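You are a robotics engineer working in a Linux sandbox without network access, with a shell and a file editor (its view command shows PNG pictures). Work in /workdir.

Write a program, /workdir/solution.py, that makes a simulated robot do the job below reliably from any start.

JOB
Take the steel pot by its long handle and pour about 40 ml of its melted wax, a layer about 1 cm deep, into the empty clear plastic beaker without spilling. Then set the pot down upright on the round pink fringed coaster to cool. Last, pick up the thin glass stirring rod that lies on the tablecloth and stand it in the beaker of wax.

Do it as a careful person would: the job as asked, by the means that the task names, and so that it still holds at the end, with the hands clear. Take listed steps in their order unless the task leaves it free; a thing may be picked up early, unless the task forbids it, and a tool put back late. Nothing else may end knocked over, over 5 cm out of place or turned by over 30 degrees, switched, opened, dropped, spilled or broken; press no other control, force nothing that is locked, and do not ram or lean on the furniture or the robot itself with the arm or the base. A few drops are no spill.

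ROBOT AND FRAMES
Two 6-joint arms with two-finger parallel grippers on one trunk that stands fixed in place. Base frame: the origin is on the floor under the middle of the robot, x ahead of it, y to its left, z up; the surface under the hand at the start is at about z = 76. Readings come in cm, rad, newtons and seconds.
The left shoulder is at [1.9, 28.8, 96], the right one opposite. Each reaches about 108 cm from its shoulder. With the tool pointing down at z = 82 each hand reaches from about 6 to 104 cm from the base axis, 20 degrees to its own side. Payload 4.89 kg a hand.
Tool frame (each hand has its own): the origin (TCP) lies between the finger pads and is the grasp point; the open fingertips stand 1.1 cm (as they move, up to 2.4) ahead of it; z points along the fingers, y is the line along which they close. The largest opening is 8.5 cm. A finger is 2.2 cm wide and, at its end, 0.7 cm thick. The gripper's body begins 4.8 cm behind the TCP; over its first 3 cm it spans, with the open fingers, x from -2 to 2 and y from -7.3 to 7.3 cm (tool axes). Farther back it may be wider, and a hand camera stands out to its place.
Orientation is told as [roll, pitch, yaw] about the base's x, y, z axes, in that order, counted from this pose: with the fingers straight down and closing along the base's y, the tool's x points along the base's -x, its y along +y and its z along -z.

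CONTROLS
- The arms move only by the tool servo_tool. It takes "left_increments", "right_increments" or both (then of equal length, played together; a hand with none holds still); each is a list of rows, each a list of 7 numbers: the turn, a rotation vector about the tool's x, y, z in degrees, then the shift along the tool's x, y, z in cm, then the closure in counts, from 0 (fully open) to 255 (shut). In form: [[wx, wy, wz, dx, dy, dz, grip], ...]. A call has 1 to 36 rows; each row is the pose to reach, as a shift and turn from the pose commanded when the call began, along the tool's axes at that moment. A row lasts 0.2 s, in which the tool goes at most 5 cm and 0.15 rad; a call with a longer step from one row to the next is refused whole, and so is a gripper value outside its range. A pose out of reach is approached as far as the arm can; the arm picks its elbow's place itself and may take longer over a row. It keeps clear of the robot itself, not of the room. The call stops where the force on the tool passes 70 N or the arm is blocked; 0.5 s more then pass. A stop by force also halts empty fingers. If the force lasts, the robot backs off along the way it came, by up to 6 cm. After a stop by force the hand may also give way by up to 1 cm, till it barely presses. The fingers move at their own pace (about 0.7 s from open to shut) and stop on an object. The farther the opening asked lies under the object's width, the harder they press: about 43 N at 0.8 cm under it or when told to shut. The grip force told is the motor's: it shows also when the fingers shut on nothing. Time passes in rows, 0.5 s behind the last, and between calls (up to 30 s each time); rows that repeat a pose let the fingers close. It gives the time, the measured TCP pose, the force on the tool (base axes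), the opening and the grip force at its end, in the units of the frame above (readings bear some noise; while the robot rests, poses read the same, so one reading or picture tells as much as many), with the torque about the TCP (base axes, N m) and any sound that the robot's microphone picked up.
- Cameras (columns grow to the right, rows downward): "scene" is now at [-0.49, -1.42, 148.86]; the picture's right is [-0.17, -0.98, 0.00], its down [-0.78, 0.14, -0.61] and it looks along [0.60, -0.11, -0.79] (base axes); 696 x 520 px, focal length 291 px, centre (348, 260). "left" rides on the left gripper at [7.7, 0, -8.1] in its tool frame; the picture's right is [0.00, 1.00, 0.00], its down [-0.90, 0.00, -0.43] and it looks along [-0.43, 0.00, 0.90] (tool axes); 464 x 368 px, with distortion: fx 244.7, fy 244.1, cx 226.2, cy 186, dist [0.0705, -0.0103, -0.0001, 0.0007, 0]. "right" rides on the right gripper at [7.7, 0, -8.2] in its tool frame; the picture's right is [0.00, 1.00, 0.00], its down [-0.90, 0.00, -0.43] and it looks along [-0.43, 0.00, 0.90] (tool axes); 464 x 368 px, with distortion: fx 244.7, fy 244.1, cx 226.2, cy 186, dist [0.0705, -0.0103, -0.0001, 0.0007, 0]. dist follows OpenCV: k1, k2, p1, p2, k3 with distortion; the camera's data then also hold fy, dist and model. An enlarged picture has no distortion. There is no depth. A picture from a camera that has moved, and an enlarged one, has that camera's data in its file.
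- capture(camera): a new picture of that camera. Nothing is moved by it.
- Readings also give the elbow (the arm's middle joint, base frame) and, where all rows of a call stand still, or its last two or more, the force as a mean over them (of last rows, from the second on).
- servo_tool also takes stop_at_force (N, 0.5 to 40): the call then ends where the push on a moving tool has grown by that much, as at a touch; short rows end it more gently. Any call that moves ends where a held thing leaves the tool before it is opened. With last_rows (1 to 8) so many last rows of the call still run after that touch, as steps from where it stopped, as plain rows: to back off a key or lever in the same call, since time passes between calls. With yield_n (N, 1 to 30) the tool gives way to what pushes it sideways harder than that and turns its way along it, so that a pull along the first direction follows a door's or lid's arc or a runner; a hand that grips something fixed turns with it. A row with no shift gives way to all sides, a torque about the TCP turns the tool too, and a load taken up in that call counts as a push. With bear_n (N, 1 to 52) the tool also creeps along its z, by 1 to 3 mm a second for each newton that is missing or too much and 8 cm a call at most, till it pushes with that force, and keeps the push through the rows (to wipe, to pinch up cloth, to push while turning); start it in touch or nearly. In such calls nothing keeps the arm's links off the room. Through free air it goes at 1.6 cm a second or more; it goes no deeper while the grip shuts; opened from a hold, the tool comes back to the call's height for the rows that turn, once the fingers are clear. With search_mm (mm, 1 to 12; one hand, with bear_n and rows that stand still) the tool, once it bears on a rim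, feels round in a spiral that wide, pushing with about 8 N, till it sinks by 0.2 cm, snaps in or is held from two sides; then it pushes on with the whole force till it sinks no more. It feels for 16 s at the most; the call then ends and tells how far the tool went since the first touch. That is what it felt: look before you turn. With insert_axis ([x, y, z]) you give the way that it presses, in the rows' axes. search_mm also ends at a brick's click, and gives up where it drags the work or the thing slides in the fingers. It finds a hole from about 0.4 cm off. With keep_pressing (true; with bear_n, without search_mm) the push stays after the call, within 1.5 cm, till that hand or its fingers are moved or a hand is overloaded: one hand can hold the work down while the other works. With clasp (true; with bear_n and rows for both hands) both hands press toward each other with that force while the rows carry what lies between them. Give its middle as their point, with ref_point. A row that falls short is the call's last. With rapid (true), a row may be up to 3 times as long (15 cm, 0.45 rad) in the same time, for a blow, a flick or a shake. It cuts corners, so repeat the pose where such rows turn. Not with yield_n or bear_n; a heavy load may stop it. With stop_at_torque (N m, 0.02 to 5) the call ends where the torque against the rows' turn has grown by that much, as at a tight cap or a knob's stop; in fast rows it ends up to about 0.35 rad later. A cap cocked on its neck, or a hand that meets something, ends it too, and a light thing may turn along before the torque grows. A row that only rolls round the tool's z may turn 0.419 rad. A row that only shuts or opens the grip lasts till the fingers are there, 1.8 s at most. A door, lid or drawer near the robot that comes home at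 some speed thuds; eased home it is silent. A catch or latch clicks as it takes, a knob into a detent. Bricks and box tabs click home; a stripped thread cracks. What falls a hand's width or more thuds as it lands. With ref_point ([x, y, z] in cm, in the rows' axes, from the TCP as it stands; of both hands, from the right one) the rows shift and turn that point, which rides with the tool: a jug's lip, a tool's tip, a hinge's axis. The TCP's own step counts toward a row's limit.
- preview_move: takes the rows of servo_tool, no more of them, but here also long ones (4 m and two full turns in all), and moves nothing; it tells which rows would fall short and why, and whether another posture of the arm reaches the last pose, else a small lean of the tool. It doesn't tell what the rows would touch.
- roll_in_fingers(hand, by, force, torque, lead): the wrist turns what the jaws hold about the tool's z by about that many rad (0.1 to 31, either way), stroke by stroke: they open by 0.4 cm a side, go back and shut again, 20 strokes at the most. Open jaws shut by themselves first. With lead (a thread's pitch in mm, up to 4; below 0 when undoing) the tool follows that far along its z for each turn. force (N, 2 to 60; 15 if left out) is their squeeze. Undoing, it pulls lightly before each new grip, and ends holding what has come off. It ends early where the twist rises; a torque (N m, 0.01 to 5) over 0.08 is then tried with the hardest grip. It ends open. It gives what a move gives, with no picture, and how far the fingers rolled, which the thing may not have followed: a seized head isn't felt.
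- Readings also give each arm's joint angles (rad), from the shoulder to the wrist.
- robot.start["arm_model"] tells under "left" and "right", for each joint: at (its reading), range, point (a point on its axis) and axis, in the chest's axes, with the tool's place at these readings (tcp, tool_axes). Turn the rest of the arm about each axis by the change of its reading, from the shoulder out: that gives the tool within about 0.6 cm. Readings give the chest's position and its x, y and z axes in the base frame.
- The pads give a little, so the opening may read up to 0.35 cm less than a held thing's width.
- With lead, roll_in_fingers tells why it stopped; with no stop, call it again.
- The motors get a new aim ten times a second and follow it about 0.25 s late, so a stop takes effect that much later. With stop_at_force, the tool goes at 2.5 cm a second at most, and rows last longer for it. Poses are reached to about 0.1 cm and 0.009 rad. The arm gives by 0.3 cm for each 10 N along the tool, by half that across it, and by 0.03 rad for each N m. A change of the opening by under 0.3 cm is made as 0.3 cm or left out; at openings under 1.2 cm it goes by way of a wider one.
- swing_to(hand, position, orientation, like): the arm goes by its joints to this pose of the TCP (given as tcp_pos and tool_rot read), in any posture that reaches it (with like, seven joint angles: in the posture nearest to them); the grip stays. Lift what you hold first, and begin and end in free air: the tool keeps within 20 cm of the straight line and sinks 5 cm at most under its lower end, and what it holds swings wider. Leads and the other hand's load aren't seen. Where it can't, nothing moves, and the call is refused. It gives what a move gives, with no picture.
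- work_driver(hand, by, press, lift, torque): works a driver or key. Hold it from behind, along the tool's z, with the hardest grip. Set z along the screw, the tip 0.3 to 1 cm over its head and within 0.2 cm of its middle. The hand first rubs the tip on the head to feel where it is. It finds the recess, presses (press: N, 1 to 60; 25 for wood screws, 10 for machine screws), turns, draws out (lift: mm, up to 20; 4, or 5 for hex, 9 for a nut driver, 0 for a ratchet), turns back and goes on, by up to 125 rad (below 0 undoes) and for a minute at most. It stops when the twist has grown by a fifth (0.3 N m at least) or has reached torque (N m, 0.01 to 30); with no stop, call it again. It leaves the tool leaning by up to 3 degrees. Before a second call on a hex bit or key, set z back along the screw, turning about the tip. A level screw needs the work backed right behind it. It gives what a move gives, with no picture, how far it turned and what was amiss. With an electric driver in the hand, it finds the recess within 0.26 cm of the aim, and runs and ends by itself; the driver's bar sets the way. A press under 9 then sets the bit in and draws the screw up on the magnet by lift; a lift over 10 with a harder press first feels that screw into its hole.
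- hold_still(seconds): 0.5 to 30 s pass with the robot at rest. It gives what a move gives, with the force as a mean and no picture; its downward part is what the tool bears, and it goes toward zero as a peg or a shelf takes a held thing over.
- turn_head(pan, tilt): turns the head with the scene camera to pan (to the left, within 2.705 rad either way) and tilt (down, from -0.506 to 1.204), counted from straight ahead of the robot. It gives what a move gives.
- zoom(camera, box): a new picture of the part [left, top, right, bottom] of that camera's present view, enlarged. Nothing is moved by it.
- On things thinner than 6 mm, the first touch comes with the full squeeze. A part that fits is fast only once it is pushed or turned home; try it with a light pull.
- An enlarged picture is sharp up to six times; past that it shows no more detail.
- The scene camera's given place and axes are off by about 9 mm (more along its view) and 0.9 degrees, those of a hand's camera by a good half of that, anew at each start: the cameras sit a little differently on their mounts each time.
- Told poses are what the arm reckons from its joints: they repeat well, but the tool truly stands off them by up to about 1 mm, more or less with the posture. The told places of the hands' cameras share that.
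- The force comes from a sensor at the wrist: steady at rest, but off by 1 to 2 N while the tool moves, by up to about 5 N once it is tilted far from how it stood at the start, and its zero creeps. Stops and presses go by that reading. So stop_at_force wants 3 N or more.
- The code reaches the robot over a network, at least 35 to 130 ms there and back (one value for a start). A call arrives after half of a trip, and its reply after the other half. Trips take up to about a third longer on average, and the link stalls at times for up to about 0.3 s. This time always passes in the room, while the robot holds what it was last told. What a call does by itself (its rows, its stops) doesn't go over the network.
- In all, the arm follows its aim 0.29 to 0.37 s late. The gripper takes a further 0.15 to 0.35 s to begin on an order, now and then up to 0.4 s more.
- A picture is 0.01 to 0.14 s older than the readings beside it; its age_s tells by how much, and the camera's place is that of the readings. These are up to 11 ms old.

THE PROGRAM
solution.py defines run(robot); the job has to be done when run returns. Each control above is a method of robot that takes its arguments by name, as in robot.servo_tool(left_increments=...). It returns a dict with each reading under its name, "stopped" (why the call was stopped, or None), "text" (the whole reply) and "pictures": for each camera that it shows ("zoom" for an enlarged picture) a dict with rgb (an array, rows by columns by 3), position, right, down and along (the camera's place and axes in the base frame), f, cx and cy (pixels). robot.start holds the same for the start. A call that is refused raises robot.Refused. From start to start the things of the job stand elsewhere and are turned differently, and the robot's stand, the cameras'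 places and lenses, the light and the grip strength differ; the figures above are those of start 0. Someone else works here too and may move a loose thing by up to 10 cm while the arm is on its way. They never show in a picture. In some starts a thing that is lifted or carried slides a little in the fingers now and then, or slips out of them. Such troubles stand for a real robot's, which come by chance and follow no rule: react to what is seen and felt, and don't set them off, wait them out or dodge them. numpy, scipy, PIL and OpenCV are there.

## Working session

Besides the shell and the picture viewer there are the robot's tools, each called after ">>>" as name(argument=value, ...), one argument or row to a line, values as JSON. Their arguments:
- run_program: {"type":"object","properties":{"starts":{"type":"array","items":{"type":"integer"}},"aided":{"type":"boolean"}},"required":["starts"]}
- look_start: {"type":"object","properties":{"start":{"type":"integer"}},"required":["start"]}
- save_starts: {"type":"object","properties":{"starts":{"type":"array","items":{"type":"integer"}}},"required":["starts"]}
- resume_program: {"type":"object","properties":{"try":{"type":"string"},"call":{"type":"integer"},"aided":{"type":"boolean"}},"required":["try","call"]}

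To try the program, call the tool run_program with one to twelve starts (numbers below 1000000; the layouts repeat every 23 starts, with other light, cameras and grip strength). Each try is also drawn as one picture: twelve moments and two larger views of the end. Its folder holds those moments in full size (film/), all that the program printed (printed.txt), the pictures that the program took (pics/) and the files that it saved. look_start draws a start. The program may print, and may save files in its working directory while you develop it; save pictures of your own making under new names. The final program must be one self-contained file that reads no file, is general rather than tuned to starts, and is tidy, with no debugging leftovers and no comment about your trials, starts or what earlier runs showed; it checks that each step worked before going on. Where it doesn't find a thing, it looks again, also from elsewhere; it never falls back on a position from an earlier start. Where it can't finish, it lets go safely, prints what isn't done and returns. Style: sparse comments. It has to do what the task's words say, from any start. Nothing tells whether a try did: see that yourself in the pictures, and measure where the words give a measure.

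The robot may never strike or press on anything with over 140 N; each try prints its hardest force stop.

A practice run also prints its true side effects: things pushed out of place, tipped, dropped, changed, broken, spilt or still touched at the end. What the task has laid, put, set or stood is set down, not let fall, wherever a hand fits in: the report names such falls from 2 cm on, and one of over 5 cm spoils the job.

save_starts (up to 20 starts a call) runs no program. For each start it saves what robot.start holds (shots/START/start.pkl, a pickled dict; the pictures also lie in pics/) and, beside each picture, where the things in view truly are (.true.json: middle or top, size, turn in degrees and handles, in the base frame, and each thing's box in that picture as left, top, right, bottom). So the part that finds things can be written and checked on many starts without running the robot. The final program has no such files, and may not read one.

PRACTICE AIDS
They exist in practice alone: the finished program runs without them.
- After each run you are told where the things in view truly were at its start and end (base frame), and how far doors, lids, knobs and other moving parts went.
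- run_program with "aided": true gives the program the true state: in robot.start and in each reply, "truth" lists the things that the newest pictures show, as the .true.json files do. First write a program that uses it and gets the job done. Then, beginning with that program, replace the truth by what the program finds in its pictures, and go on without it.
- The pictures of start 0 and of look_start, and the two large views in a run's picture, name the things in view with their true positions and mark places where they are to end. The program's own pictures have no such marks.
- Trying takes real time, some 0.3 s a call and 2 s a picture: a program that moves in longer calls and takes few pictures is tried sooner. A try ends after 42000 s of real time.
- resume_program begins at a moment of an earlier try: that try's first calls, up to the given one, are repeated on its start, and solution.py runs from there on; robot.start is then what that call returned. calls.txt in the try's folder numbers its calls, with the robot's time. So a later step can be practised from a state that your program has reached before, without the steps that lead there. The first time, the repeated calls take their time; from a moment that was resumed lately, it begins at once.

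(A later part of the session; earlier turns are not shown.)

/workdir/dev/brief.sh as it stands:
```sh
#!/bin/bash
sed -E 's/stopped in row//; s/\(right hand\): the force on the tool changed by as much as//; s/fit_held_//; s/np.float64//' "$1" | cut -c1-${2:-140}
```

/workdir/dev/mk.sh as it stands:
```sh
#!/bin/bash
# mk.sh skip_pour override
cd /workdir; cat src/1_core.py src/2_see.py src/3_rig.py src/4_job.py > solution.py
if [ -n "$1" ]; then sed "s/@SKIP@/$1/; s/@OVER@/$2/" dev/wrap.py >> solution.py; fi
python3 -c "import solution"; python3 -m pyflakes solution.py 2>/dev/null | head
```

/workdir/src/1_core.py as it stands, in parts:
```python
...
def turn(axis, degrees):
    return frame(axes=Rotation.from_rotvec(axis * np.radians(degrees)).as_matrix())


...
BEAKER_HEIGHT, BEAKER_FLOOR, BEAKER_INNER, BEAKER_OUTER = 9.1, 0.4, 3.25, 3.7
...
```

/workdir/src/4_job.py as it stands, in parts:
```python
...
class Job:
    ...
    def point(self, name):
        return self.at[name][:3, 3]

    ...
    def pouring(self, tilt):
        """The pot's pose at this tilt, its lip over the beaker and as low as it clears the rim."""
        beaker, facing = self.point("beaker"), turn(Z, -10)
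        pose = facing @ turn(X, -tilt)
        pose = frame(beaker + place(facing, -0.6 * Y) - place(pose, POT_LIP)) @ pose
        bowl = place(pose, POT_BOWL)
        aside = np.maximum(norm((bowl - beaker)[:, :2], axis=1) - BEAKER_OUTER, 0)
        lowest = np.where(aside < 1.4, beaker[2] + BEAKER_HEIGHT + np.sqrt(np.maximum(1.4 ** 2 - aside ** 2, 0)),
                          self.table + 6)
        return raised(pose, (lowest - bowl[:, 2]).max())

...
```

```bash
cd /workdir && for s in 5 16; do echo == $s; dev/brief.sh runs/025_start$s/dev.txt 135 | awk '/search/{f=1} f{print} /take_rod/{exit}' | grep -v 'depth 0.00' | awk 'NR<14 || !/tilt (2[68]|3[026])/' ; done; dev/brief.sh runs/025_start5/dev.txt 135 | awk '/take_rod/{f=1} f{print}' | head -24
```

```text
== 5
[50] search
[58]  find beaker 0.544 err [0.2, -0.1, 0.0] 0.0 
[62]  find beaker 0.221 err [12.8, -30.2, 0.1] 0.0 (under pot) 
[66]  find beaker 0.290 err [-46.5, 13.7, -1.2] 0.0 (under pot) 
[68]  find beaker 0.280 err [-46.4, -45.4, -0.1] 0.0 (under pot) 
[68] pour_wax
[68] take_pot
[72]  find pot 0.811 err [0.1, 0.0, -0.0] -0.2 
[81]  find pot 0.817 err [0.1, 0.1, -0.0] -0.1 
[87]  find pot 0.799 err [0.1, 0.1, -0.0] 1.2 
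[92]   grip 255 w 0.44 gf 19.6 tcp [76.06, 20.33, 88.99] F [4.6, -2.9, 0.9]
[94]   pot 0.81 err [0.1, -0.0, 0.0] tilt 0.5/1 slide [0.3, -0.3, -1.2] [0.07, 0.24, -0.06] w 0.44
[96] bring_pot_to_beaker
[106]   pot 0.82 err [-0.0, 0.0, 0.0] tilt 0.5/1 slide [0.4, 0.1, -2.5] [0.48, 0.56, -0.01] w 0.44
[106]  find beaker 0.604 err [0.2, -0.2, 0.0] 0.0 
[110]  find beaker 0.586 err [0.0, -0.0, -0.1] 0.0 
[110] bring_pot_to_beaker -> True
[110] pour
[116]   pot 0.83 err [0.1, 0.1, 0.0] tilt 23.9/24 slide [0.6, -0.2, -2.1] [0.45, 0.64, 0.01] w 0.44
[118]   pot 0.79 err [-0.1, 0.1, 0.0] tilt 25.8/26 slide [0.5, 0.0, -1.8] [0.39, 0.54, 0.07] w 0.44
[120]   pot 0.79 err [0.0, 0.2, -0.0] tilt 27.5/28 slide [0.9, -0.2, -2.3] [0.51, 0.65, 0.05] w 0.44
[126]   pot 0.80 err [0.0, 0.0, -0.1] tilt 33.8/34 slide [0.5, -0.1, -2.2] [0.52, 0.66, 0.04] w 0.44
[128]   pot 0.81 err [-0.0, 0.1, 0.0] tilt 35.7/36 slide [0.5, -0.4, -2.1] [0.44, 0.67, 0.03] w 0.44
[130]   pot 0.79 err [-0.0, 0.0, -0.0] tilt 38.5/38 slide [-0.1, -0.4, -1.3] [0.5, 0.57, 0.03] w 0.44
[132]   pot 0.78 err [0.1, 0.1, -0.1] tilt 38.7/39 slide [1.0, -0.5, 6.4] [0.71, 0.57, -0.0] w 0.44
[136]   pot 0.73 err [-0.0, 0.0, 0.1] tilt 41.1/41 slide [0.7, -1.0, 7.8] [0.66, 0.15, 0.01] w 0.44
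[138]   pot 0.74 err [-0.0, -0.0, 0.1] tilt 42.9/43 slide [0.9, -1.3, 7.6] [0.57, 0.21, -0.03] w 0.44
[140]   pot 0.79 err [-0.0, 0.2, -0.0] tilt 45.2/45 slide [0.5, -1.1, 6.2] [0.51, 0.6, 0.06] w 0.44
[142]   pot 0.76 err [0.0, 0.1, -0.0] tilt 48.3/47 slide [-0.4, -0.6, 5.8] [0.58, 0.65, 0.11] w 0.44
[142]   depth 0.14 at 46.9 match 0.57 
[144]   pot 0.77 err [0.0, 0.1, -0.1] tilt 49.9/49 slide [-0.4, -0.8, 5.6] [0.64, 0.68, -0.01] w 0.44
[144]   depth 0.42 at 48.4 match 0.58 
[146]   pot 0.76 err [-0.1, 0.2, -0.1] tilt 51.1/50 slide [-0.2, -0.5, 4.7] [0.5, 0.91, 0.17] w 0.44
[149]   depth 0.72 at 49.8 match 0.57 
[150]   pot 0.76 err [-0.0, 0.2, -0.1] tilt 52.8/52 slide [-0.4, -0.6, 6.0] [0.55, 0.66, 0.12] w 0.44
[153]   depth 0.94 at 51.4 match 0.58 
[155]   pot 0.75 err [0.0, 0.1, -0.2] tilt 53.6/53 slide [-0.3, -0.8, 4.8] [0.57, 0.84, 0.02] w 0.44
[157]   depth 1.16 at 52.2 match 0.57 
[161]   depth 1.14 at 40.3 match 0.58 
[166] pour_wax -> True
[166] set_pot_on_coaster
[171]  find coaster 0.101 err [0.1, 0.1, -0.1] 0.0 
[171] standing_place
[171] standing_place -> (-10, 10)
[176]   pot 0.85 err [0.0, 0.1, 0.1] tilt 9.8/10 slide [0.4, -0.9, 6.4] [0.62, 0.5, -0.03] w 0.44
[176]  find coaster 0.094 err [0.2, 0.0, -0.1] 0.0 
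[180]   pot 0.87 err [0.1, 0.1, 0.0] tilt 10.0/10 slide [0.8, -0.5, 10.4] [1.05, 0.44, -0.04] w 0.44
[180]  find coaster 0.083 err [0.1, -0.1, -0.1] 0.0 
[180] release_pot
[187] make_room
[194] stand_back
[204] pot_on_coaster
[204]  find pot 0.824 err [-0.0, 0.1, 0.1] -0.2 
[204]  find coaster 0.015 err [1.4, 11.0, -0.1] 0.0 (under pot) 
[204] pot_on_coaster -> True
[204] set_pot_on_coaster -> True
[208]  find beaker 0.556 err [0.0, -0.1, 0.1] 0.0 
[208] take_rod
== 16
[51] search
[59]  find beaker 0.568 err [-0.0, -0.2, -0.1] 0.0 
[63]  find beaker 0.213 err [0.9, -6.8, 0.1] 0.0 (under pot) 
[67]  find beaker 0.214 err [-26.0, 19.1, -1.2] 0.0 (under pot) 
[70]  find beaker 0.271 err [-47.0, -36.6, -0.1] 0.0 (under pot) 
[70] pour_wax
[70] take_pot
[74]  find pot 0.808 err [-0.2, -0.1, -0.0] -0.2 
[82]  find pot 0.806 err [-0.1, -0.1, -0.0] -0.2 
[89]  find pot 0.823 err [-0.2, -0.1, -0.0] 0.1 
[94]   grip 255 w 0.44 gf 18.3 tcp [70.97, 20.45, 88.96] F [3.2, 0.5, 1.4]
[96]   pot 0.82 err [-0.0, -0.1, -0.1] tilt 1.2/1 slide [1.3, 0.1, 0.0] [0.11, -0.06, 0.09] w 0.44
[98] bring_pot_to_beaker
[108]   pot 0.82 err [-0.1, -0.1, -0.0] tilt 0.1/1 slide [1.3, 0.0, -0.2] [0.02, -0.04, 0.08] w 0.44
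[108]  find beaker 0.612 err [-0.1, -0.1, 0.0] 0.0 
[113]  find beaker 0.585 err [-0.1, -0.1, -0.0] 0.0 
[113] bring_pot_to_beaker -> True
[113] pour
[118]   pot 0.81 err [-0.1, -0.1, 0.1] tilt 24.5/24 slide [1.1, -0.1, -0.2] [-0.03, -0.03, 0.12] w 0.44
[122]   pot 0.79 err [-0.2, -0.1, 0.1] tilt 27.8/28 slide [1.6, -0.1, 0.2] [-0.05, -0.07, 0.13] w 0.44
[129]   pot 0.76 err [-0.1, -0.0, 0.0] tilt 33.6/34 slide [2.0, -0.2, -0.1] [-0.04, -0.05, 0.1] w 0.44
[134]   pot 0.75 err [-0.1, 0.0, 0.1] tilt 38.8/38 slide [0.6, -0.5, 0.2] [-0.02, -0.08, 0.09] w 0.44
[136]   pot 0.76 err [-0.1, -0.0, 0.1] tilt 40.8/41 slide [0.9, -0.6, 0.7] [0.01, -0.18, 0.06] w 0.44
[138]   pot 0.76 err [-0.1, -0.0, 0.1] tilt 42.6/43 slide [1.0, -0.9, 0.2] [0.01, -0.05, -0.01] w 0.44
[141]   pot 0.75 err [-0.2, 0.1, 0.2] tilt 44.0/43 slide [1.2, -0.7, 3.2] [-0.02, -0.12, 0.12] w 0.44
[141]   depth 0.44 at 44.0 match 0.59 
[144]   pot 0.76 err [-0.1, 0.1, -0.0] tilt 45.8/45 slide [1.2, -0.4, 1.4] [0.07, 0.28, 0.09] w 0.44
[146]   depth 0.80 at 45.7 match 0.55 
[148]   pot 0.75 err [-0.2, 0.2, -0.0] tilt 47.6/46 slide [1.0, 0.0, 0.7] [0.04, 0.41, 0.19] w 0.44
[151]   depth 1.12 at 47.2 match 0.58 
[155]   depth 1.10 at 35.0 match 0.59 
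[160] pour_wax -> True
[160] set_pot_on_coaster
[164]  find coaster 0.100 err [-0.2, 0.0, -0.0] 0.0 
[164] standing_place
[164] standing_place -> (-10, 10)
[170]   pot 0.84 err [-0.1, -0.2, -0.0] tilt 9.7/9 slide [1.7, -0.6, 3.4] [0.12, -0.15, 0.06] w 0.44
[170]  find coaster 0.096 err [-0.1, -0.1, -0.0] 0.0 
[173]   pot 0.85 err [-0.1, -0.1, 0.1] tilt 10.3/10 slide [1.6, -0.7, 3.0] [0.06, -0.04, 0.05] w 0.44
[173]  find coaster 0.085 err [-0.2, 0.0, -0.0] 0.0 
[173] release_pot
[181] make_room
[188] stand_back
[198] pot_on_coaster
[198]  find pot 0.862 err [-0.0, -0.1, -0.0] -0.0 
[198]  find coaster 0.015 err [7.1, 9.5, -0.0] 0.0 (under pot) 
[198] pot_on_coaster -> True
[198] set_pot_on_coaster -> True
[203]  find beaker 0.507 err [-0.0, -0.2, 0.0] 0.0 
[203] take_rod
[208] take_rod
[212]   fit rod 0.57 [0.1, 0.1, -0.1] -0.1
[212] draw_rod_to_edge
[215]   fit rod 0.49 [0.2, 0.1, -0.1] -0.1
[217]   fit rod 0.54 [0.2, 0.1, -0.1] 0.4
[222]   ! right  9   miss [-0.03, -0.04, 0.84] 0.2 at [41.21, -17.99, 78.47] F [0.1, 0.3, 0.6]
[224]   grip 255 w 0.48 gf 19.3 tcp [41.21, -17.98, 78.49] F [0.2, 0.4, 0.8]
[225] let_go_of_rod
[226]   grip 177 w 2.6 gf 0.1 tcp [41.18, -17.99, 79.95] F [0.2, -0.1, -0.6]
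[228]  find beaker 0.558 err [0.1, -0.1, 0.0] 0.0 
[228] take_rod
[233]   fit rod 0.54 [0.0, 0.1, -0.1] -0.6
[233] draw_rod_to_edge
[235]   fit rod 0.48 [0.1, 0.0, -0.1] -1.1
[237]   fit rod 0.50 [0.2, 0.1, -0.1] 0.1
[242]   ! right  10  miss [0.0, 0.02, 0.83] 0.2 at [41.21, -17.92, 78.46] F [-0.3, 0.3, 0.7]
[244]   grip 255 w 0.48 gf 19.2 tcp [41.2, -17.91, 78.48] F [-0.5, 0.2, 1.1]
[254] let_go_of_rod
[256]   grip 177 w 2.6 gf 0.0 tcp [33.04, -28.52, 78.55] F [0.1, -0.2, 0.7]
[262]   fit rod 0.62 [0.2, 0.1, -0.1] -0.4
[262] grip_rod_end
[263]   fit rod 0.63 [0.2, 0.1, -0.1] -0.1
[272]   grip 255 w 0.4 gf 18.1 tcp [35.01, -28.41, 75.98] F [0.0, 0.0, 0.5]
[276] bring_rod_to_beaker
```

```bash
cd /workdir && python3 - <<'EOF'
def sub(path, old, new):
    s=open(path).read(); assert s.count(old)==1,(path,old,s.count(old)); open(path,'w').write(s.replace(old,new))
sub('src/4_job.py','''        beaker, facing = self.point("beaker"), turn(Z, -10)
''','''        beaker, facing, clearance = self.point("beaker"), turn(Z, -10), 2.0
''')
sub('src/4_job.py','''        lowest = np.where(aside < 1.4, beaker[2] + BEAKER_HEIGHT + np.sqrt(np.maximum(1.4 ** 2 - aside ** 2, 0)),
                          self.table + 6)
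''','''        over_rim = beaker[2] + BEAKER_HEIGHT + np.sqrt(np.maximum(clearance ** 2 - aside ** 2, 0))
        lowest = np.where(aside < clearance, over_rim, self.table + 6)
''')
EOF
dev/mk.sh 0 0
```

```text
(no output)
```

>>> run_program(
  starts=[23,24,25,26,34,36,41,42],
  aided=true,
)

```text
start 23: the program ran to its end; ended at 304 s after 235 calls; force stops 0; side effects: none; picture: runs/026_start23/film.png
truly, at the start (base frame, cm): melting pot middle [78.2, 12.4, 86.4], turned -109.0 degrees; plastic beaker middle [76.8, -5.5, 81.6], turned -132.0 degrees; fringed coaster middle [52.3, -2.5, 76.2], turned 61.0 degrees; glass stirring rod middle [43.0, -23.0, 76.2], turned -90.0 degrees; wax beaker top [76.8, -5.5, 77.5], turned -132.0 degrees; power strip switch middle [61.9, 26.2, 79.0], turned to 12.0 degrees (shut -12.0, open 12.0); empty tealight tin middle [77.5, 30.6, 86.8], turned -93.0 degrees; empty tealight tin middle [74.9, 37.8, 87.0], turned -107.0 degrees; empty tealight tin middle [76.3, 30.2, 84.7], turned -74.0 degrees; empty tealight tin middle [75.0, 34.6, 85.5], turned -90.0 degrees; empty tealight tin middle [80.1, 29.5, 87.2], turned -80.0 degrees; empty tealight tin middle [75.3, 32.2, 84.0], turned -91.0 degrees; hot plate plug middle [70.0, 26.3, 79.0], turned -90.0 degrees; paper tissue middle [67.4, -20.2, 76.5], its own corners [[68.8, -15.4, 76.2], [68.4, -15.4, 76.2], [68.4, -15.4, 76.3], [68.8, -15.5, 76.4]], 28% lying open; power strip middle [66.3, 26.3, 77.4], turned -90.0 degrees; paper tissue middle [68.1, -21.4, 76.7], its own corners [[68.5, -16.4, 76.6], [68.1, -16.4, 76.6], [68.1, -16.4, 76.7], [68.5, -16.5, 76.7]], 29% lying open
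truly, at the end (base frame, cm): melting pot middle [48.0, -1.1, 79.6], turned -105.0 degrees; plastic beaker middle [76.8, -5.5, 81.6], turned -132.0 degrees; fringed coaster middle [52.3, -2.5, 76.2], turned 61.0 degrees; glass stirring rod middle [78.1, -4.4, 84.2], turned 146.0 degrees; wax beaker top [76.8, -5.5, 77.5], turned -132.0 degrees; empty tealight tin middle [74.9, 37.8, 87.0], turned -107.0 degrees; empty tealight tin middle [77.5, 30.6, 86.8], turned -93.0 degrees; empty tealight tin middle [78.6, 35.2, 86.0], turned 172.0 degrees; empty tealight tin middle [80.1, 29.5, 87.2], turned -80.0 degrees; empty tealight tin middle [80.9, 38.1, 85.9], turned -103.0 degrees; empty tealight tin middle [82.1, 36.7, 87.3], turned -89.0 degrees; hot plate plug middle [70.0, 26.3, 79.0], turned -90.0 degrees; power strip middle [66.3, 26.3, 77.4], turned -90.0 degrees
truly, parts that move: power strip switch turns from -12 (shut) to 12 (open) degrees: 12 at the start, 12 to 12 on the way, 12 at the end; heat dial turns from 0 (shut) to 180 (open) degrees: 0 at the start, 0 to 0 on the way, 0 at the end
depth 1.12 tilt 52.9

start 24: the program ran to its end; ended at 316 s after 246 calls; force stops 0; side effects: none; picture: runs/026_start24/film.png
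truly, at the start (base frame, cm): melting pot middle [83.2, 17.4, 86.4], turned -109.0 degrees; plastic beaker middle [81.8, -0.5, 81.6], turned -132.0 degrees; fringed coaster middle [55.6, -1.1, 76.2], turned -50.0 degrees; glass stirring rod middle [48.0, -18.0, 76.2], turned -90.0 degrees; wax beaker top [81.8, -0.5, 77.5], turned -132.0 degrees; power strip switch middle [66.9, 31.2, 79.0], turned to 12.0 degrees (shut -12.0, open 12.0); hot plate cord middle [68.8, 25.7, 74.9]; hot plate plug middle [75.0, 31.3, 79.0], turned -90.0 degrees; power strip middle [71.3, 31.3, 77.4], turned -90.0 degrees; empty tealight tin middle [82.5, 35.6, 86.8], turned -93.0 degrees; empty tealight tin middle [85.1, 34.5, 87.2], turned -80.0 degrees; empty tealight tin middle [79.9, 42.8, 87.0], turned -107.0 degrees
truly, at the end (base frame, cm): melting pot middle [51.3, 0.0, 79.6], turned -104.0 degrees; plastic beaker middle [81.8, -0.5, 81.6], turned -132.0 degrees; fringed coaster middle [55.6, -1.1, 76.2], turned -50.0 degrees; glass stirring rod middle [83.1, 0.6, 84.2], turned -171.0 degrees; wax beaker top [81.8, -0.5, 77.5], turned -132.0 degrees; power strip switch middle [66.9, 31.2, 79.0], turned to 12.0 degrees (shut -12.0, open 12.0); empty tealight tin middle [79.9, 42.8, 87.0], turned -107.0 degrees
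truly, parts that move: power strip switch turns from -12 (shut) to 12 (open) degrees: 12 at the start, 12 to 12 on the way, 12 at the end; heat dial turns from 0 (shut) to 180 (open) degrees: 0 at the start, 0 to 0 on the way, 0 at the end
[224]   MOVED glass stirring rod [48.0, -18.0, 76.2] -> [50.1, -25.3, 76.2] -90.0 -91.0 90 at take_rod tcp [ 54. -18.  96.]
depth 1.18 tilt 47.9

start 25: the program ran to its end; ended at 315 s after 236 calls; force stops 0; side effects: none; picture: runs/026_start25/film.png
truly, at the start (base frame, cm): melting pot middle [82.3, 16.1, 86.4], turned -90.0 degrees; plastic beaker middle [81.8, -0.5, 81.6], turned -132.0 degrees; fringed coaster middle [57.0, -3.2, 76.2], turned 155.0 degrees; glass stirring rod middle [48.0, -18.0, 76.2], turned -90.0 degrees; wax beaker top [81.8, -0.5, 77.5], turned -132.0 degrees; paper tissue middle [72.4, -15.2, 76.5], its own corners [[73.8, -10.4, 76.2], [73.4, -10.4, 76.2], [73.4, -10.4, 76.3], [73.8, -10.5, 76.4]], 28% lying open; paper tissue middle [73.1, -16.4, 76.7], its own corners [[73.5, -11.4, 76.6], [73.1, -11.4, 76.6], [73.1, -11.4, 76.7], [73.5, -11.5, 76.7]], 29% lying open; paper tissue middle [72.3, -13.7, 76.2], its own corners [[74.5, -9.2, 76.0], [74.1, -9.1, 76.1], [74.0, -9.1, 76.1], [74.4, -9.3, 76.2]], 29% lying open; power strip switch middle [66.9, 31.2, 79.0], turned to 12.0 degrees (shut -12.0, open 12.0); hot plate plug middle [75.0, 31.3, 79.0], turned -90.0 degrees
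truly, at the end (base frame, cm): melting pot middle [52.5, -1.8, 79.6], turned -105.0 degrees; plastic beaker middle [81.8, -0.5, 81.6], turned -132.0 degrees; fringed coaster middle [57.0, -3.2, 76.2], turned 155.0 degrees; glass stirring rod middle [83.1, 0.6, 84.2], turned -171.0 degrees; wax beaker top [81.8, -0.5, 77.5], turned -132.0 degrees; power strip switch middle [66.9, 31.2, 79.0], turned to 12.0 degrees (shut -12.0, open 12.0); empty tealight tin middle [79.9, 42.8, 87.0], turned -107.0 degrees; empty tealight tin middle [80.0, 39.6, 85.5], turned -90.0 degrees
truly, parts that move: power strip switch turns from -12 (shut) to 12 (open) degrees: 12 at the start, 12 to 12 on the way, 12 at the end; heat dial turns from 0 (shut) to 180 (open) degrees: 0 at the start, 0 to 0 on the way, 0 at the end
depth 1.24 tilt 49.6

start 26: the program ran to its end; ended at 313 s after 232 calls; force stops 0; side effects: none; picture: runs/026_start26/film.png
truly, at the start (base frame, cm): melting pot middle [78.2, 22.4, 86.4], turned -109.0 degrees; plastic beaker middle [76.8, 4.5, 81.6], turned -132.0 degrees; fringed coaster middle [42.8, 15.2, 76.2], turned -174.0 degrees; glass stirring rod middle [43.0, -13.0, 76.2], turned -90.0 degrees; wax beaker top [76.8, 4.5, 77.5], turned -132.0 degrees; empty tealight tin middle [77.5, 40.6, 86.8], turned -93.0 degrees; empty tealight tin middle [80.1, 39.5, 87.2], turned -80.0 degrees; power strip switch middle [61.9, 36.3, 79.0], turned to 12.0 degrees (shut -12.0, open 12.0); empty tealight tin middle [76.3, 40.2, 84.7], turned -74.0 degrees; hot plate plug middle [70.0, 36.3, 79.0], turned -90.0 degrees; empty tealight tin middle [75.3, 42.2, 84.0], turned -91.0 degrees; empty tealight tin middle [75.0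, 44.6, 85.5], turned -90.0 degrees; empty tealight tin middle [74.9, 47.8, 87.0], turned -107.0 degrees; empty tealight tin middle [82.9, 41.5, 87.8], turned -76.0 degrees; power strip middle [66.3, 36.3, 77.4], turned -90.0 degrees; empty tealight tin middle [78.6, 45.2, 86.0], turned 172.0 degrees
truly, at the end (base frame, cm): melting pot middle [38.5, 16.5, 79.6], turned -104.0 degrees; plastic beaker middle [76.8, 4.5, 81.6], turned -132.0 degrees; fringed coaster middle [42.8, 15.2, 76.2], turned -174.0 degrees; glass stirring rod middle [78.1, 5.7, 84.2], turned 145.0 degrees; wax beaker top [76.8, 4.5, 77.5], turned -132.0 degrees; power strip switch middle [61.9, 36.3, 79.0], turned to 12.0 degrees (shut -12.0, open 12.0); empty tealight tin middle [74.9, 47.8, 87.0], turned -107.0 degrees; empty tealight tin middle [75.0, 44.6, 85.5], turned -90.0 degrees; empty tealight tin middle [77.5, 40.6, 86.8], turned -93.0 degrees; hot plate plug middle [70.0, 36.3, 79.0], turned -90.0 degrees; power strip middle [66.3, 36.3, 77.4], turned -90.0 degrees; empty tealight tin middle [80.1, 39.5, 87.2], turned -80.0 degrees; empty tealight tin middle [78.6, 45.2, 86.0], turned 172.0 degrees; empty tealight tin middle [82.9, 41.6, 87.8], turned -76.0 degrees; empty tealight tin middle [82.1, 46.7, 87.3], turned -89.0 degrees; empty tealight tin middle [80.9, 48.2, 85.9], turned -103.0 degrees
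truly, parts that move: power strip switch turns from -12 (shut) to 12 (open) degrees: 12 at the start, 12 to 12 on the way, 12 at the end; heat dial turns from 0 (shut) to 180 (open) degrees: 0 at the start, 0 to 0 on the way, 0 at the end
depth 1.22 tilt 49.7

start 34: the program ran to its end; ended at 199 s after 165 calls; force stops 0; side effects: none; picture: runs/026_start34/film.png
truly, at the start (base frame, cm): melting pot middle [78.2, 17.4, 86.4], turned -109.0 degrees; plastic beaker middle [76.8, -0.5, 81.6], turned -132.0 degrees; fringed coaster middle [37.7, 1.8, 76.2], turned -6.0 degrees; glass stirring rod middle [43.0, -18.0, 76.2], turned -90.0 degrees; wax beaker top [76.8, -0.5, 77.5], turned -132.0 degrees; power strip switch middle [61.9, 31.2, 79.0], turned to 12.0 degrees (shut -12.0, open 12.0); paper tissue middle [68.1, -16.4, 76.7], its own corners [[68.5, -11.4, 76.6], [68.1, -11.4, 76.6], [68.1, -11.4, 76.7], [68.5, -11.5, 76.7]], 29% lying open; paper tissue middle [67.4, -15.2, 76.5], its own corners [[68.8, -10.4, 76.2], [68.4, -10.4, 76.2], [68.4, -10.4, 76.3], [68.8, -10.5, 76.4]], 28% lying open; paper tissue middle [67.3, -13.7, 76.2], its own corners [[69.5, -9.2, 76.0], [69.1, -9.1, 76.1], [69.0, -9.1, 76.1], [69.4, -9.3, 76.2]], 29% lying open; empty tealight tin middle [77.5, 35.6, 86.8], turned -93.0 degrees; empty tealight tin middle [74.9, 42.8, 87.0], turned -107.0 degrees
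truly, at the end (base frame, cm): melting pot middle [33.4, 3.1, 79.6], turned -105.0 degrees; plastic beaker middle [76.8, -0.5, 81.6], turned -132.0 degrees; fringed coaster middle [37.7, 1.8, 76.2], turned -6.0 degrees; glass stirring rod middle [43.0, -18.0, 76.2], turned -90.0 degrees; wax beaker top [76.8, -0.5, 77.5], turned -132.0 degrees; empty tealight tin middle [74.9, 42.8, 87.0], turned -107.0 degrees; power strip switch middle [61.9, 31.2, 79.0], turned to 12.0 degrees (shut -12.0, open 12.0); empty tealight tin middle [75.0, 39.6, 85.5], turned -90.0 degrees; empty tealight tin middle [77.5, 35.6, 86.8], turned -93.0 degrees; empty tealight tin middle [78.6, 40.2, 86.0], turned 172.0 degrees; hot plate plug middle [70.0, 31.3, 79.0], turned -90.0 degrees; empty tealight tin middle [80.1, 34.5, 87.2], turned -80.0 degrees; power strip middle [66.3, 31.3, 77.4], turned -90.0 degrees; empty tealight tin middle [82.1, 41.7, 87.3], turned -89.0 degrees; empty tealight tin middle [80.9, 43.1, 85.9], turned -103.0 degrees; empty tealight tin middle [82.9, 36.5, 87.8], turned -76.0 degrees
truly, parts that move: power strip switch turns from -12 (shut) to 12 (open) degrees: 12 at the start, 12 to 12 on the way, 12 at the end; heat dial turns from 0 (shut) to 180 (open) degrees: 0 at the start, 0 to 0 on the way, 0 at the end
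Not done: set the pot on the coaster, stand the rod in the beaker, see that the pot is still on the coaster. Stopped because the right arm did not get where it had to go (None).
The hands are not put away: the right arm did not get where it had to go (None).
depth 1.26 tilt 51.4

start 36: the program ran to its end; ended at 347 s after 266 calls; force stops 0; side effects: none; picture: runs/026_start36/film.png
truly, at the start (base frame, cm): melting pot middle [78.2, 17.4, 86.4], turned -109.0 degrees; plastic beaker middle [76.8, -0.5, 81.6], turned -132.0 degrees; fringed coaster middle [52.0, -0.3, 76.2], turned -37.0 degrees; glass stirring rod middle [43.0, -18.0, 76.2], turned -90.0 degrees; wax beaker top [76.8, -0.5, 77.5], turned -132.0 degrees; empty tealight tin middle [77.5, 35.6, 86.8], turned -93.0 degrees; empty tealight tin middle [74.9, 42.8, 87.0], turned -107.0 degrees; empty tealight tin middle [80.1, 34.5, 87.2], turned -80.0 degrees; empty tealight tin middle [75.0, 39.6, 85.5], turned -90.0 degrees; empty tealight tin middle [76.3, 35.2, 84.7], turned -74.0 degrees; empty tealight tin middle [75.3, 37.2, 84.0], turned -91.0 degrees; empty tealight tin middle [82.9, 36.5, 87.8], turned -76.0 degrees; empty tealight tin middle [78.6, 40.2, 86.0], turned 172.0 degrees; empty tealight tin middle [76.8, 43.3, 85.7], turned -103.0 degrees; empty tealight tin middle [80.9, 37.0, 85.8], turned -88.0 degrees; empty tealight tin middle [82.1, 41.7, 87.3], turned -89.0 degrees
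truly, at the end (base frame, cm): melting pot middle [47.4, 1.4, 79.6], turned -104.0 degrees; plastic beaker middle [76.8, -0.5, 81.6], turned -132.0 degrees; fringed coaster middle [52.0, -0.3, 76.2], turned -37.0 degrees; glass stirring rod middle [78.1, 0.6, 84.2], turned 145.0 degrees; wax beaker top [76.8, -0.5, 77.5], turned -132.0 degrees; empty tealight tin middle [74.9, 42.8, 87.0], turned -107.0 degrees; power strip switch middle [61.9, 31.2, 79.0], turned to 12.0 degrees (shut -12.0, open 12.0); empty tealight tin middle [75.0, 39.6, 85.5], turned -90.0 degrees; empty tealight tin middle [77.5, 35.6, 86.8], turned -93.0 degrees; empty tealight tin middle [78.6, 40.2, 86.0], turned 172.0 degrees; hot plate plug middle [70.0, 31.3, 79.0], turned -90.0 degrees; empty tealight tin middle [80.1, 34.5, 87.2], turned -80.0 degrees; power strip middle [66.3, 31.3, 77.4], turned -90.0 degrees; empty tealight tin middle [82.1, 41.7, 87.3], turned -89.0 degrees; empty tealight tin middle [80.9, 43.1, 85.9], turned -103.0 degrees; empty tealight tin middle [82.9, 36.5, 87.8], turned -76.0 degrees
truly, parts that move: power strip switch turns from -12 (shut) to 12 (open) degrees: 12 at the start, 12 to 12 on the way, 12 at the end; heat dial turns from 0 (shut) to 180 (open) degrees: 0 at the start, 0 to 0 on the way, 0 at the end
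depth 1.14 tilt 49.0

start 41: the program ran to its end; ended at 307 s after 223 calls; force stops 0; side effects: none; picture: runs/026_start41/film.png
truly, at the start (base frame, cm): melting pot middle [83.2, 17.4, 86.4], turned -109.0 degrees; plastic beaker middle [81.8, -0.5, 81.6], turned -132.0 degrees; fringed coaster middle [53.2, 7.2, 76.2], turned 149.0 degrees; glass stirring rod middle [48.0, -18.0, 76.2], turned -90.0 degrees; wax beaker top [81.8, -0.5, 77.5], turned -132.0 degrees; paper tissue middle [73.1, -16.4, 76.7], its own corners [[73.5, -11.4, 76.6], [73.1, -11.4, 76.6], [73.1, -11.4, 76.7], [73.5, -11.5, 76.7]], 29% lying open; paper tissue middle [72.4, -15.2, 76.5], its own corners [[73.8, -10.4, 76.2], [73.4, -10.4, 76.2], [73.4, -10.4, 76.3], [73.8, -10.5, 76.4]], 28% lying open; paper tissue middle [72.3, -13.7, 76.2], its own corners [[74.5, -9.2, 76.0], [74.1, -9.1, 76.1], [74.0, -9.1, 76.1], [74.4, -9.3, 76.2]], 29% lying open; power strip switch middle [66.9, 31.2, 79.0], turned to 12.0 degrees (shut -12.0, open 12.0); wicked tealight tin middle [81.7, -23.1, 77.0], turned 4.0 degrees; hot plate plug middle [75.0, 31.3, 79.0], turned -90.0 degrees
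truly, at the end (base frame, cm): melting pot middle [48.8, 8.6, 79.6], turned -104.0 degrees; plastic beaker middle [81.8, -0.5, 81.6], turned -132.0 degrees; fringed coaster middle [53.2, 7.2, 76.2], turned 149.0 degrees; glass stirring rod middle [83.2, 0.5, 84.2], turned 145.0 degrees; wax beaker top [81.8, -0.5, 77.5], turned -132.0 degrees; empty tealight tin middle [79.9, 42.8, 87.0], turned -107.0 degrees
truly, parts that move: power strip switch turns from -12 (shut) to 12 (open) degrees: 12 at the start, 12 to 12 on the way, 12 at the end; heat dial turns from 0 (shut) to 180 (open) degrees: 0 at the start, 0 to 0 on the way, 0 at the end
depth 1.12 tilt 45.8

start 42: the program ran to its end; ended at 230 s after 191 calls; force stops 0; side effects: glass rod is still touched; picture: runs/026_start42/film.png
truly, at the start (base frame, cm): melting pot middle [83.2, 12.4, 86.4], turned -109.0 degrees; plastic beaker middle [81.8, -5.5, 81.6], turned -132.0 degrees; fringed coaster middle [48.0, -11.3, 76.2], turned -75.0 degrees; glass stirring rod middle [48.0, -23.0, 76.2], turned -90.0 degrees; wax beaker top [81.8, -5.5, 77.5], turned -132.0 degrees; power strip switch middle [66.9, 26.2, 79.0], turned to 12.0 degrees (shut -12.0, open 12.0); paper tissue middle [73.1, -21.4, 76.7], its own corners [[73.5, -16.4, 76.6], [73.1, -16.4, 76.6], [73.1, -16.4, 76.7], [73.5, -16.5, 76.7]], 29% lying open; hot plate plug middle [75.0, 26.3, 79.0], turned -90.0 degrees; power strip middle [71.3, 26.3, 77.4], turned -90.0 degrees; hot plate cord middle [68.8, 20.7, 74.9]; paper tissue middle [72.4, -20.2, 76.5], its own corners [[73.8, -15.4, 76.2], [73.4, -15.4, 76.2], [73.4, -15.4, 76.3], [73.8, -15.5, 76.4]], 28% lying open; wicked tealight tin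 middle [81.7, -28.1, 77.0], turned 4.0 degrees; glass votive candle middle [88.9, -43.0, 78.6], turned -84.0 degrees; glass votive candle middle [88.1, -48.2, 78.6], turned -48.0 degrees; paper tissue middle [72.3, -18.7, 76.2], its own corners [[74.5, -14.2, 76.0], [74.1, -14.1, 76.1], [74.0, -14.1, 76.1], [74.4, -14.3, 76.2]], 29% lying open; empty tealight tin middle [82.5, 30.6, 86.8], turned -93.0 degrees
truly, at the end (base frame, cm): melting pot middle [43.5, -9.6, 79.6], turned -102.0 degrees; plastic beaker middle [81.8, -5.5, 81.6], turned -132.0 degrees; fringed coaster middle [48.0, -11.3, 76.2], turned -75.0 degrees; glass stirring rod middle [47.3, -29.2, 77.8], turned -91.0 degrees; wax beaker top [81.8, -5.5, 77.5], turned -132.0 degrees; heat dial middle [83.6, 4.9, 78.2], turned to 0.0 degrees (shut 0.0, open 180.0); hot plate middle [88.0, 11.0, 79.6], turned -90.0 degrees; wood slice coaster middle [81.4, -5.1, 76.5], turned -50.0 degrees; hot plate plug middle [75.0, 26.3, 79.0], turned -90.0 degrees; hot plate cord middle [68.8, 20.7, 74.9]; power strip switch middle [66.9, 26.2, 79.0], turned to 12.0 degrees (shut -12.0, open 12.0); power strip middle [71.3, 26.3, 77.4], turned -90.0 degrees; clear tealight cup middle [94.7, -2.8, 77.1], turned -36.0 degrees; wicked tealight tin middle [82.5, -16.8, 77.0], turned 126.0 degrees; paper tissue middle [72.3, -18.7, 76.2], its own corners [[74.5, -14.2, 76.0], [74.1, -14.1, 76.1], [74.0, -14.1, 76.1], [74.4, -14.3, 76.2]], 29% lying open; small colander basket middle [85.6, 34.1, 84.0], turned -90.0 degrees
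truly, parts that move: power strip switch turns from -12 (shut) to 12 (open) degrees: 12 at the start, 12 to 12 on the way, 12 at the end; heat dial turns from 0 (shut) to 180 (open) degrees: 0 at the start, 0 to 0 on the way, 0 at the end
Not done: stand the rod in the beaker, see that the pot is still on the coaster. Stopped because the right arm did not get where it had to go (None).
The hands are not put away: the right arm did not get where it had to go (None).
depth 1.18 tilt 51.6
```

```bash
cd /workdir && dev/brief.sh runs/026_start34/dev.txt 170 | tail -24; echo; dev/brief.sh runs/026_start42/dev.txt 170 | tail -28; tail -22 runs/026_start34/calls.txt | tr '\n' ';'; tail -22 runs/026_start42/calls.txt | tr '\n' ';'
```

```text
[149]   depth 0.96 at 50.0 match 0.53 
[151]   pot 0.73 err [-0.1, 0.1, 0.0] tilt 50.7/49 slide [1.2, -0.2, 2.8] [0.19, -0.07, 0.02] w 0.43
[153]   depth 1.06 at 51.1 match 0.54 
[155]   pot 0.75 err [-0.0, 0.0, 0.0] tilt 50.6/50 slide [1.6, -0.3, 2.6] [0.18, -0.06, 0.02] w 0.43
[157]   depth 1.18 at 51.4 match 0.52 
[162]   depth 1.26 at 39.7 match 0.53 
[167] pour_wax -> True
[167] set_pot_on_coaster
[172]  find coaster 0.099 err [-0.0, 0.1, -0.1] 0.0 
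[172] standing_place
[172] standing_place -> (-10, 10)
[179]   pot 0.83 err [-0.1, 0.1, 0.2] tilt 8.8/8 slide [2.3, -0.5, 2.6] [0.03, -0.04, 0.11] w 0.43
[179]  find coaster 0.094 err [-0.1, -0.2, -0.1] 0.0 
[182]   pot 0.86 err [-0.1, 0.1, 0.1] tilt 9.5/9 slide [2.4, -0.7, 2.3] [0.14, 0.04, -0.01] w 0.43
[182]  find coaster 0.084 err [-0.0, -0.1, -0.1] 0.0 
[182] release_pot
[190] make_room
[191]   ! right None miss [0.43, 2.5, 0.0] 0.0 at [25.28, 1.89, 83.04] F [-0.7, -0.9, 0.7]
[192]   ! right None miss [0.42, 2.51, -0.02] 0.0 at [25.27, 1.9, 83.02] F [-0.4, -1.2, 0.7]
[192] finish
[197] stand_back
[198]   ! right None miss [0.44, 2.51, 0.0] 0.0 at [25.27, 1.9, 83.03] F [-0.6, -1.1, 0.7]
[198]   ! right None miss [0.44, 2.51, 0.0] 0.0 at [25.27, 1.9, 83.03] F [-0.8, -1.0, 0.8]
[198] wall 2878 cpu 30 {'melting pot': ([34.0, 2.7, 84.8], -100.0, 9), 'plastic beaker': ([76.8, -0.5, 81.6], -132.0, 0), 'fringed coaster': ([37.7, 1.8, 76.2], -6.0, 0),

[171] standing_place
[171] standing_place -> (-10, 10)
[178]   pot 0.85 err [-0.1, -0.0, 0.1] tilt 9.9/9 slide [-0.1, -0.7, 6.7] [0.35, 0.47, 0.02] w 0.43
[178]  find coaster 0.092 err [-0.2, 0.1, -0.0] 0.0 
[181]   pot 0.87 err [-0.0, 0.1, 0.0] tilt 9.9/10 slide [0.2, -0.5, 7.1] [0.37, 0.42, 0.01] w 0.43
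[181]  find coaster 0.081 err [-0.1, 0.0, -0.0] 0.0 
[181] release_pot
[188] make_room
[195]   ! right None miss [0.01, 2.01, -0.02] 0.2 at [27.85, -15.52, 99.94] F [-1.8, -1.1, -0.5]
[195] stand_back
[205] pot_on_coaster
[205]  find pot 0.813 err [-0.1, 0.1, 0.1] -0.2 
[205]  find coaster 0.013 err [-9.2, -3.1, -0.0] 0.0 (under pot) 
[205] pot_on_coaster -> True
[205] set_pot_on_coaster -> True
[210]  find beaker 0.542 err [-0.1, -0.0, -0.1] 0.0 
[210] take_rod
[213]   fit rod 0.60 [0.0, 0.1, -0.0] -0.1
[213] draw_rod_to_edge
[216]   fit rod 0.58 [0.1, 0.0, -0.0] 0.3
[217]   fit rod 0.55 [0.2, 0.1, -0.0] 0.1
[223]   ! right  9   miss [0.0, 0.03, 0.75] 0.4 at [41.19, -22.92, 78.65] F [-0.3, -0.4, 0.4]
[224]   grip 255 w 0.49 gf 25.1 tcp [41.18, -22.91, 78.67] F [-0.7, -0.7, 0.7]
[229]   ! right None miss [7.58, -0.01, 0.04] 0.4 at [40.45, -29.18, 80.21] F [-0.1, -0.4, -0.1]
[229] finish
[229] put_rod_back
[230]   ! right None miss [7.59, -0.01, -2.46] 0.4 at [40.46, -29.18, 80.21] F [0.2, -0.4, -0.2]
[230] wall 2963 cpu 34 {'melting pot': ([43.5, -9.6, 79.6], -102.0, 0), 'plastic beaker': ([81.8, -5.5, 81.6], -132.0, 0), 'fringed coaster': ([48.0, -11.3, 76.2], -75.0,
144 179.2 s servo_tool;145 179.2 s zoom;146 179.3 s zoom;147 179.7 s zoom;148 179.7 s zoom;149 179.8 s preview_move;150 182.3 s servo_tool;151 182.4 s zoom;152 182.5 s zoom;153 182.8 s zoom;154 182.9 s zoom;155 183.0 s preview_move;156 184.9 s servo_tool;157 186.6 s servo_tool;158 189.9 s servo_tool;159 190.0 s preview_move;160 191.4 s servo_tool;161 192.3 s servo_tool;162 196.6 s servo_tool;163 196.7 s preview_move;164 197.6 s servo_tool;165 198.5 s servo_tool;170 206.0 s zoom;171 208.7 s servo_tool;172 209.8 s servo_tool;173 209.9 s zoom;174 210.0 s zoom;175 213.4 s servo_tool;176 213.5 s zoom;177 213.6 s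 zoom;178 215.6 s servo_tool;179 215.7 s zoom;180 215.8 s zoom;181 217.4 s servo_tool;182 217.5 s zoom;183 217.6 s zoom;184 219.0 s servo_tool;185 220.7 s servo_tool;186 223.1 s servo_tool;187 224.4 s servo_tool;188 225.5 s servo_tool;189 227.6 s servo_tool;190 228.7 s servo_tool;191 229.5 s servo_tool;
```

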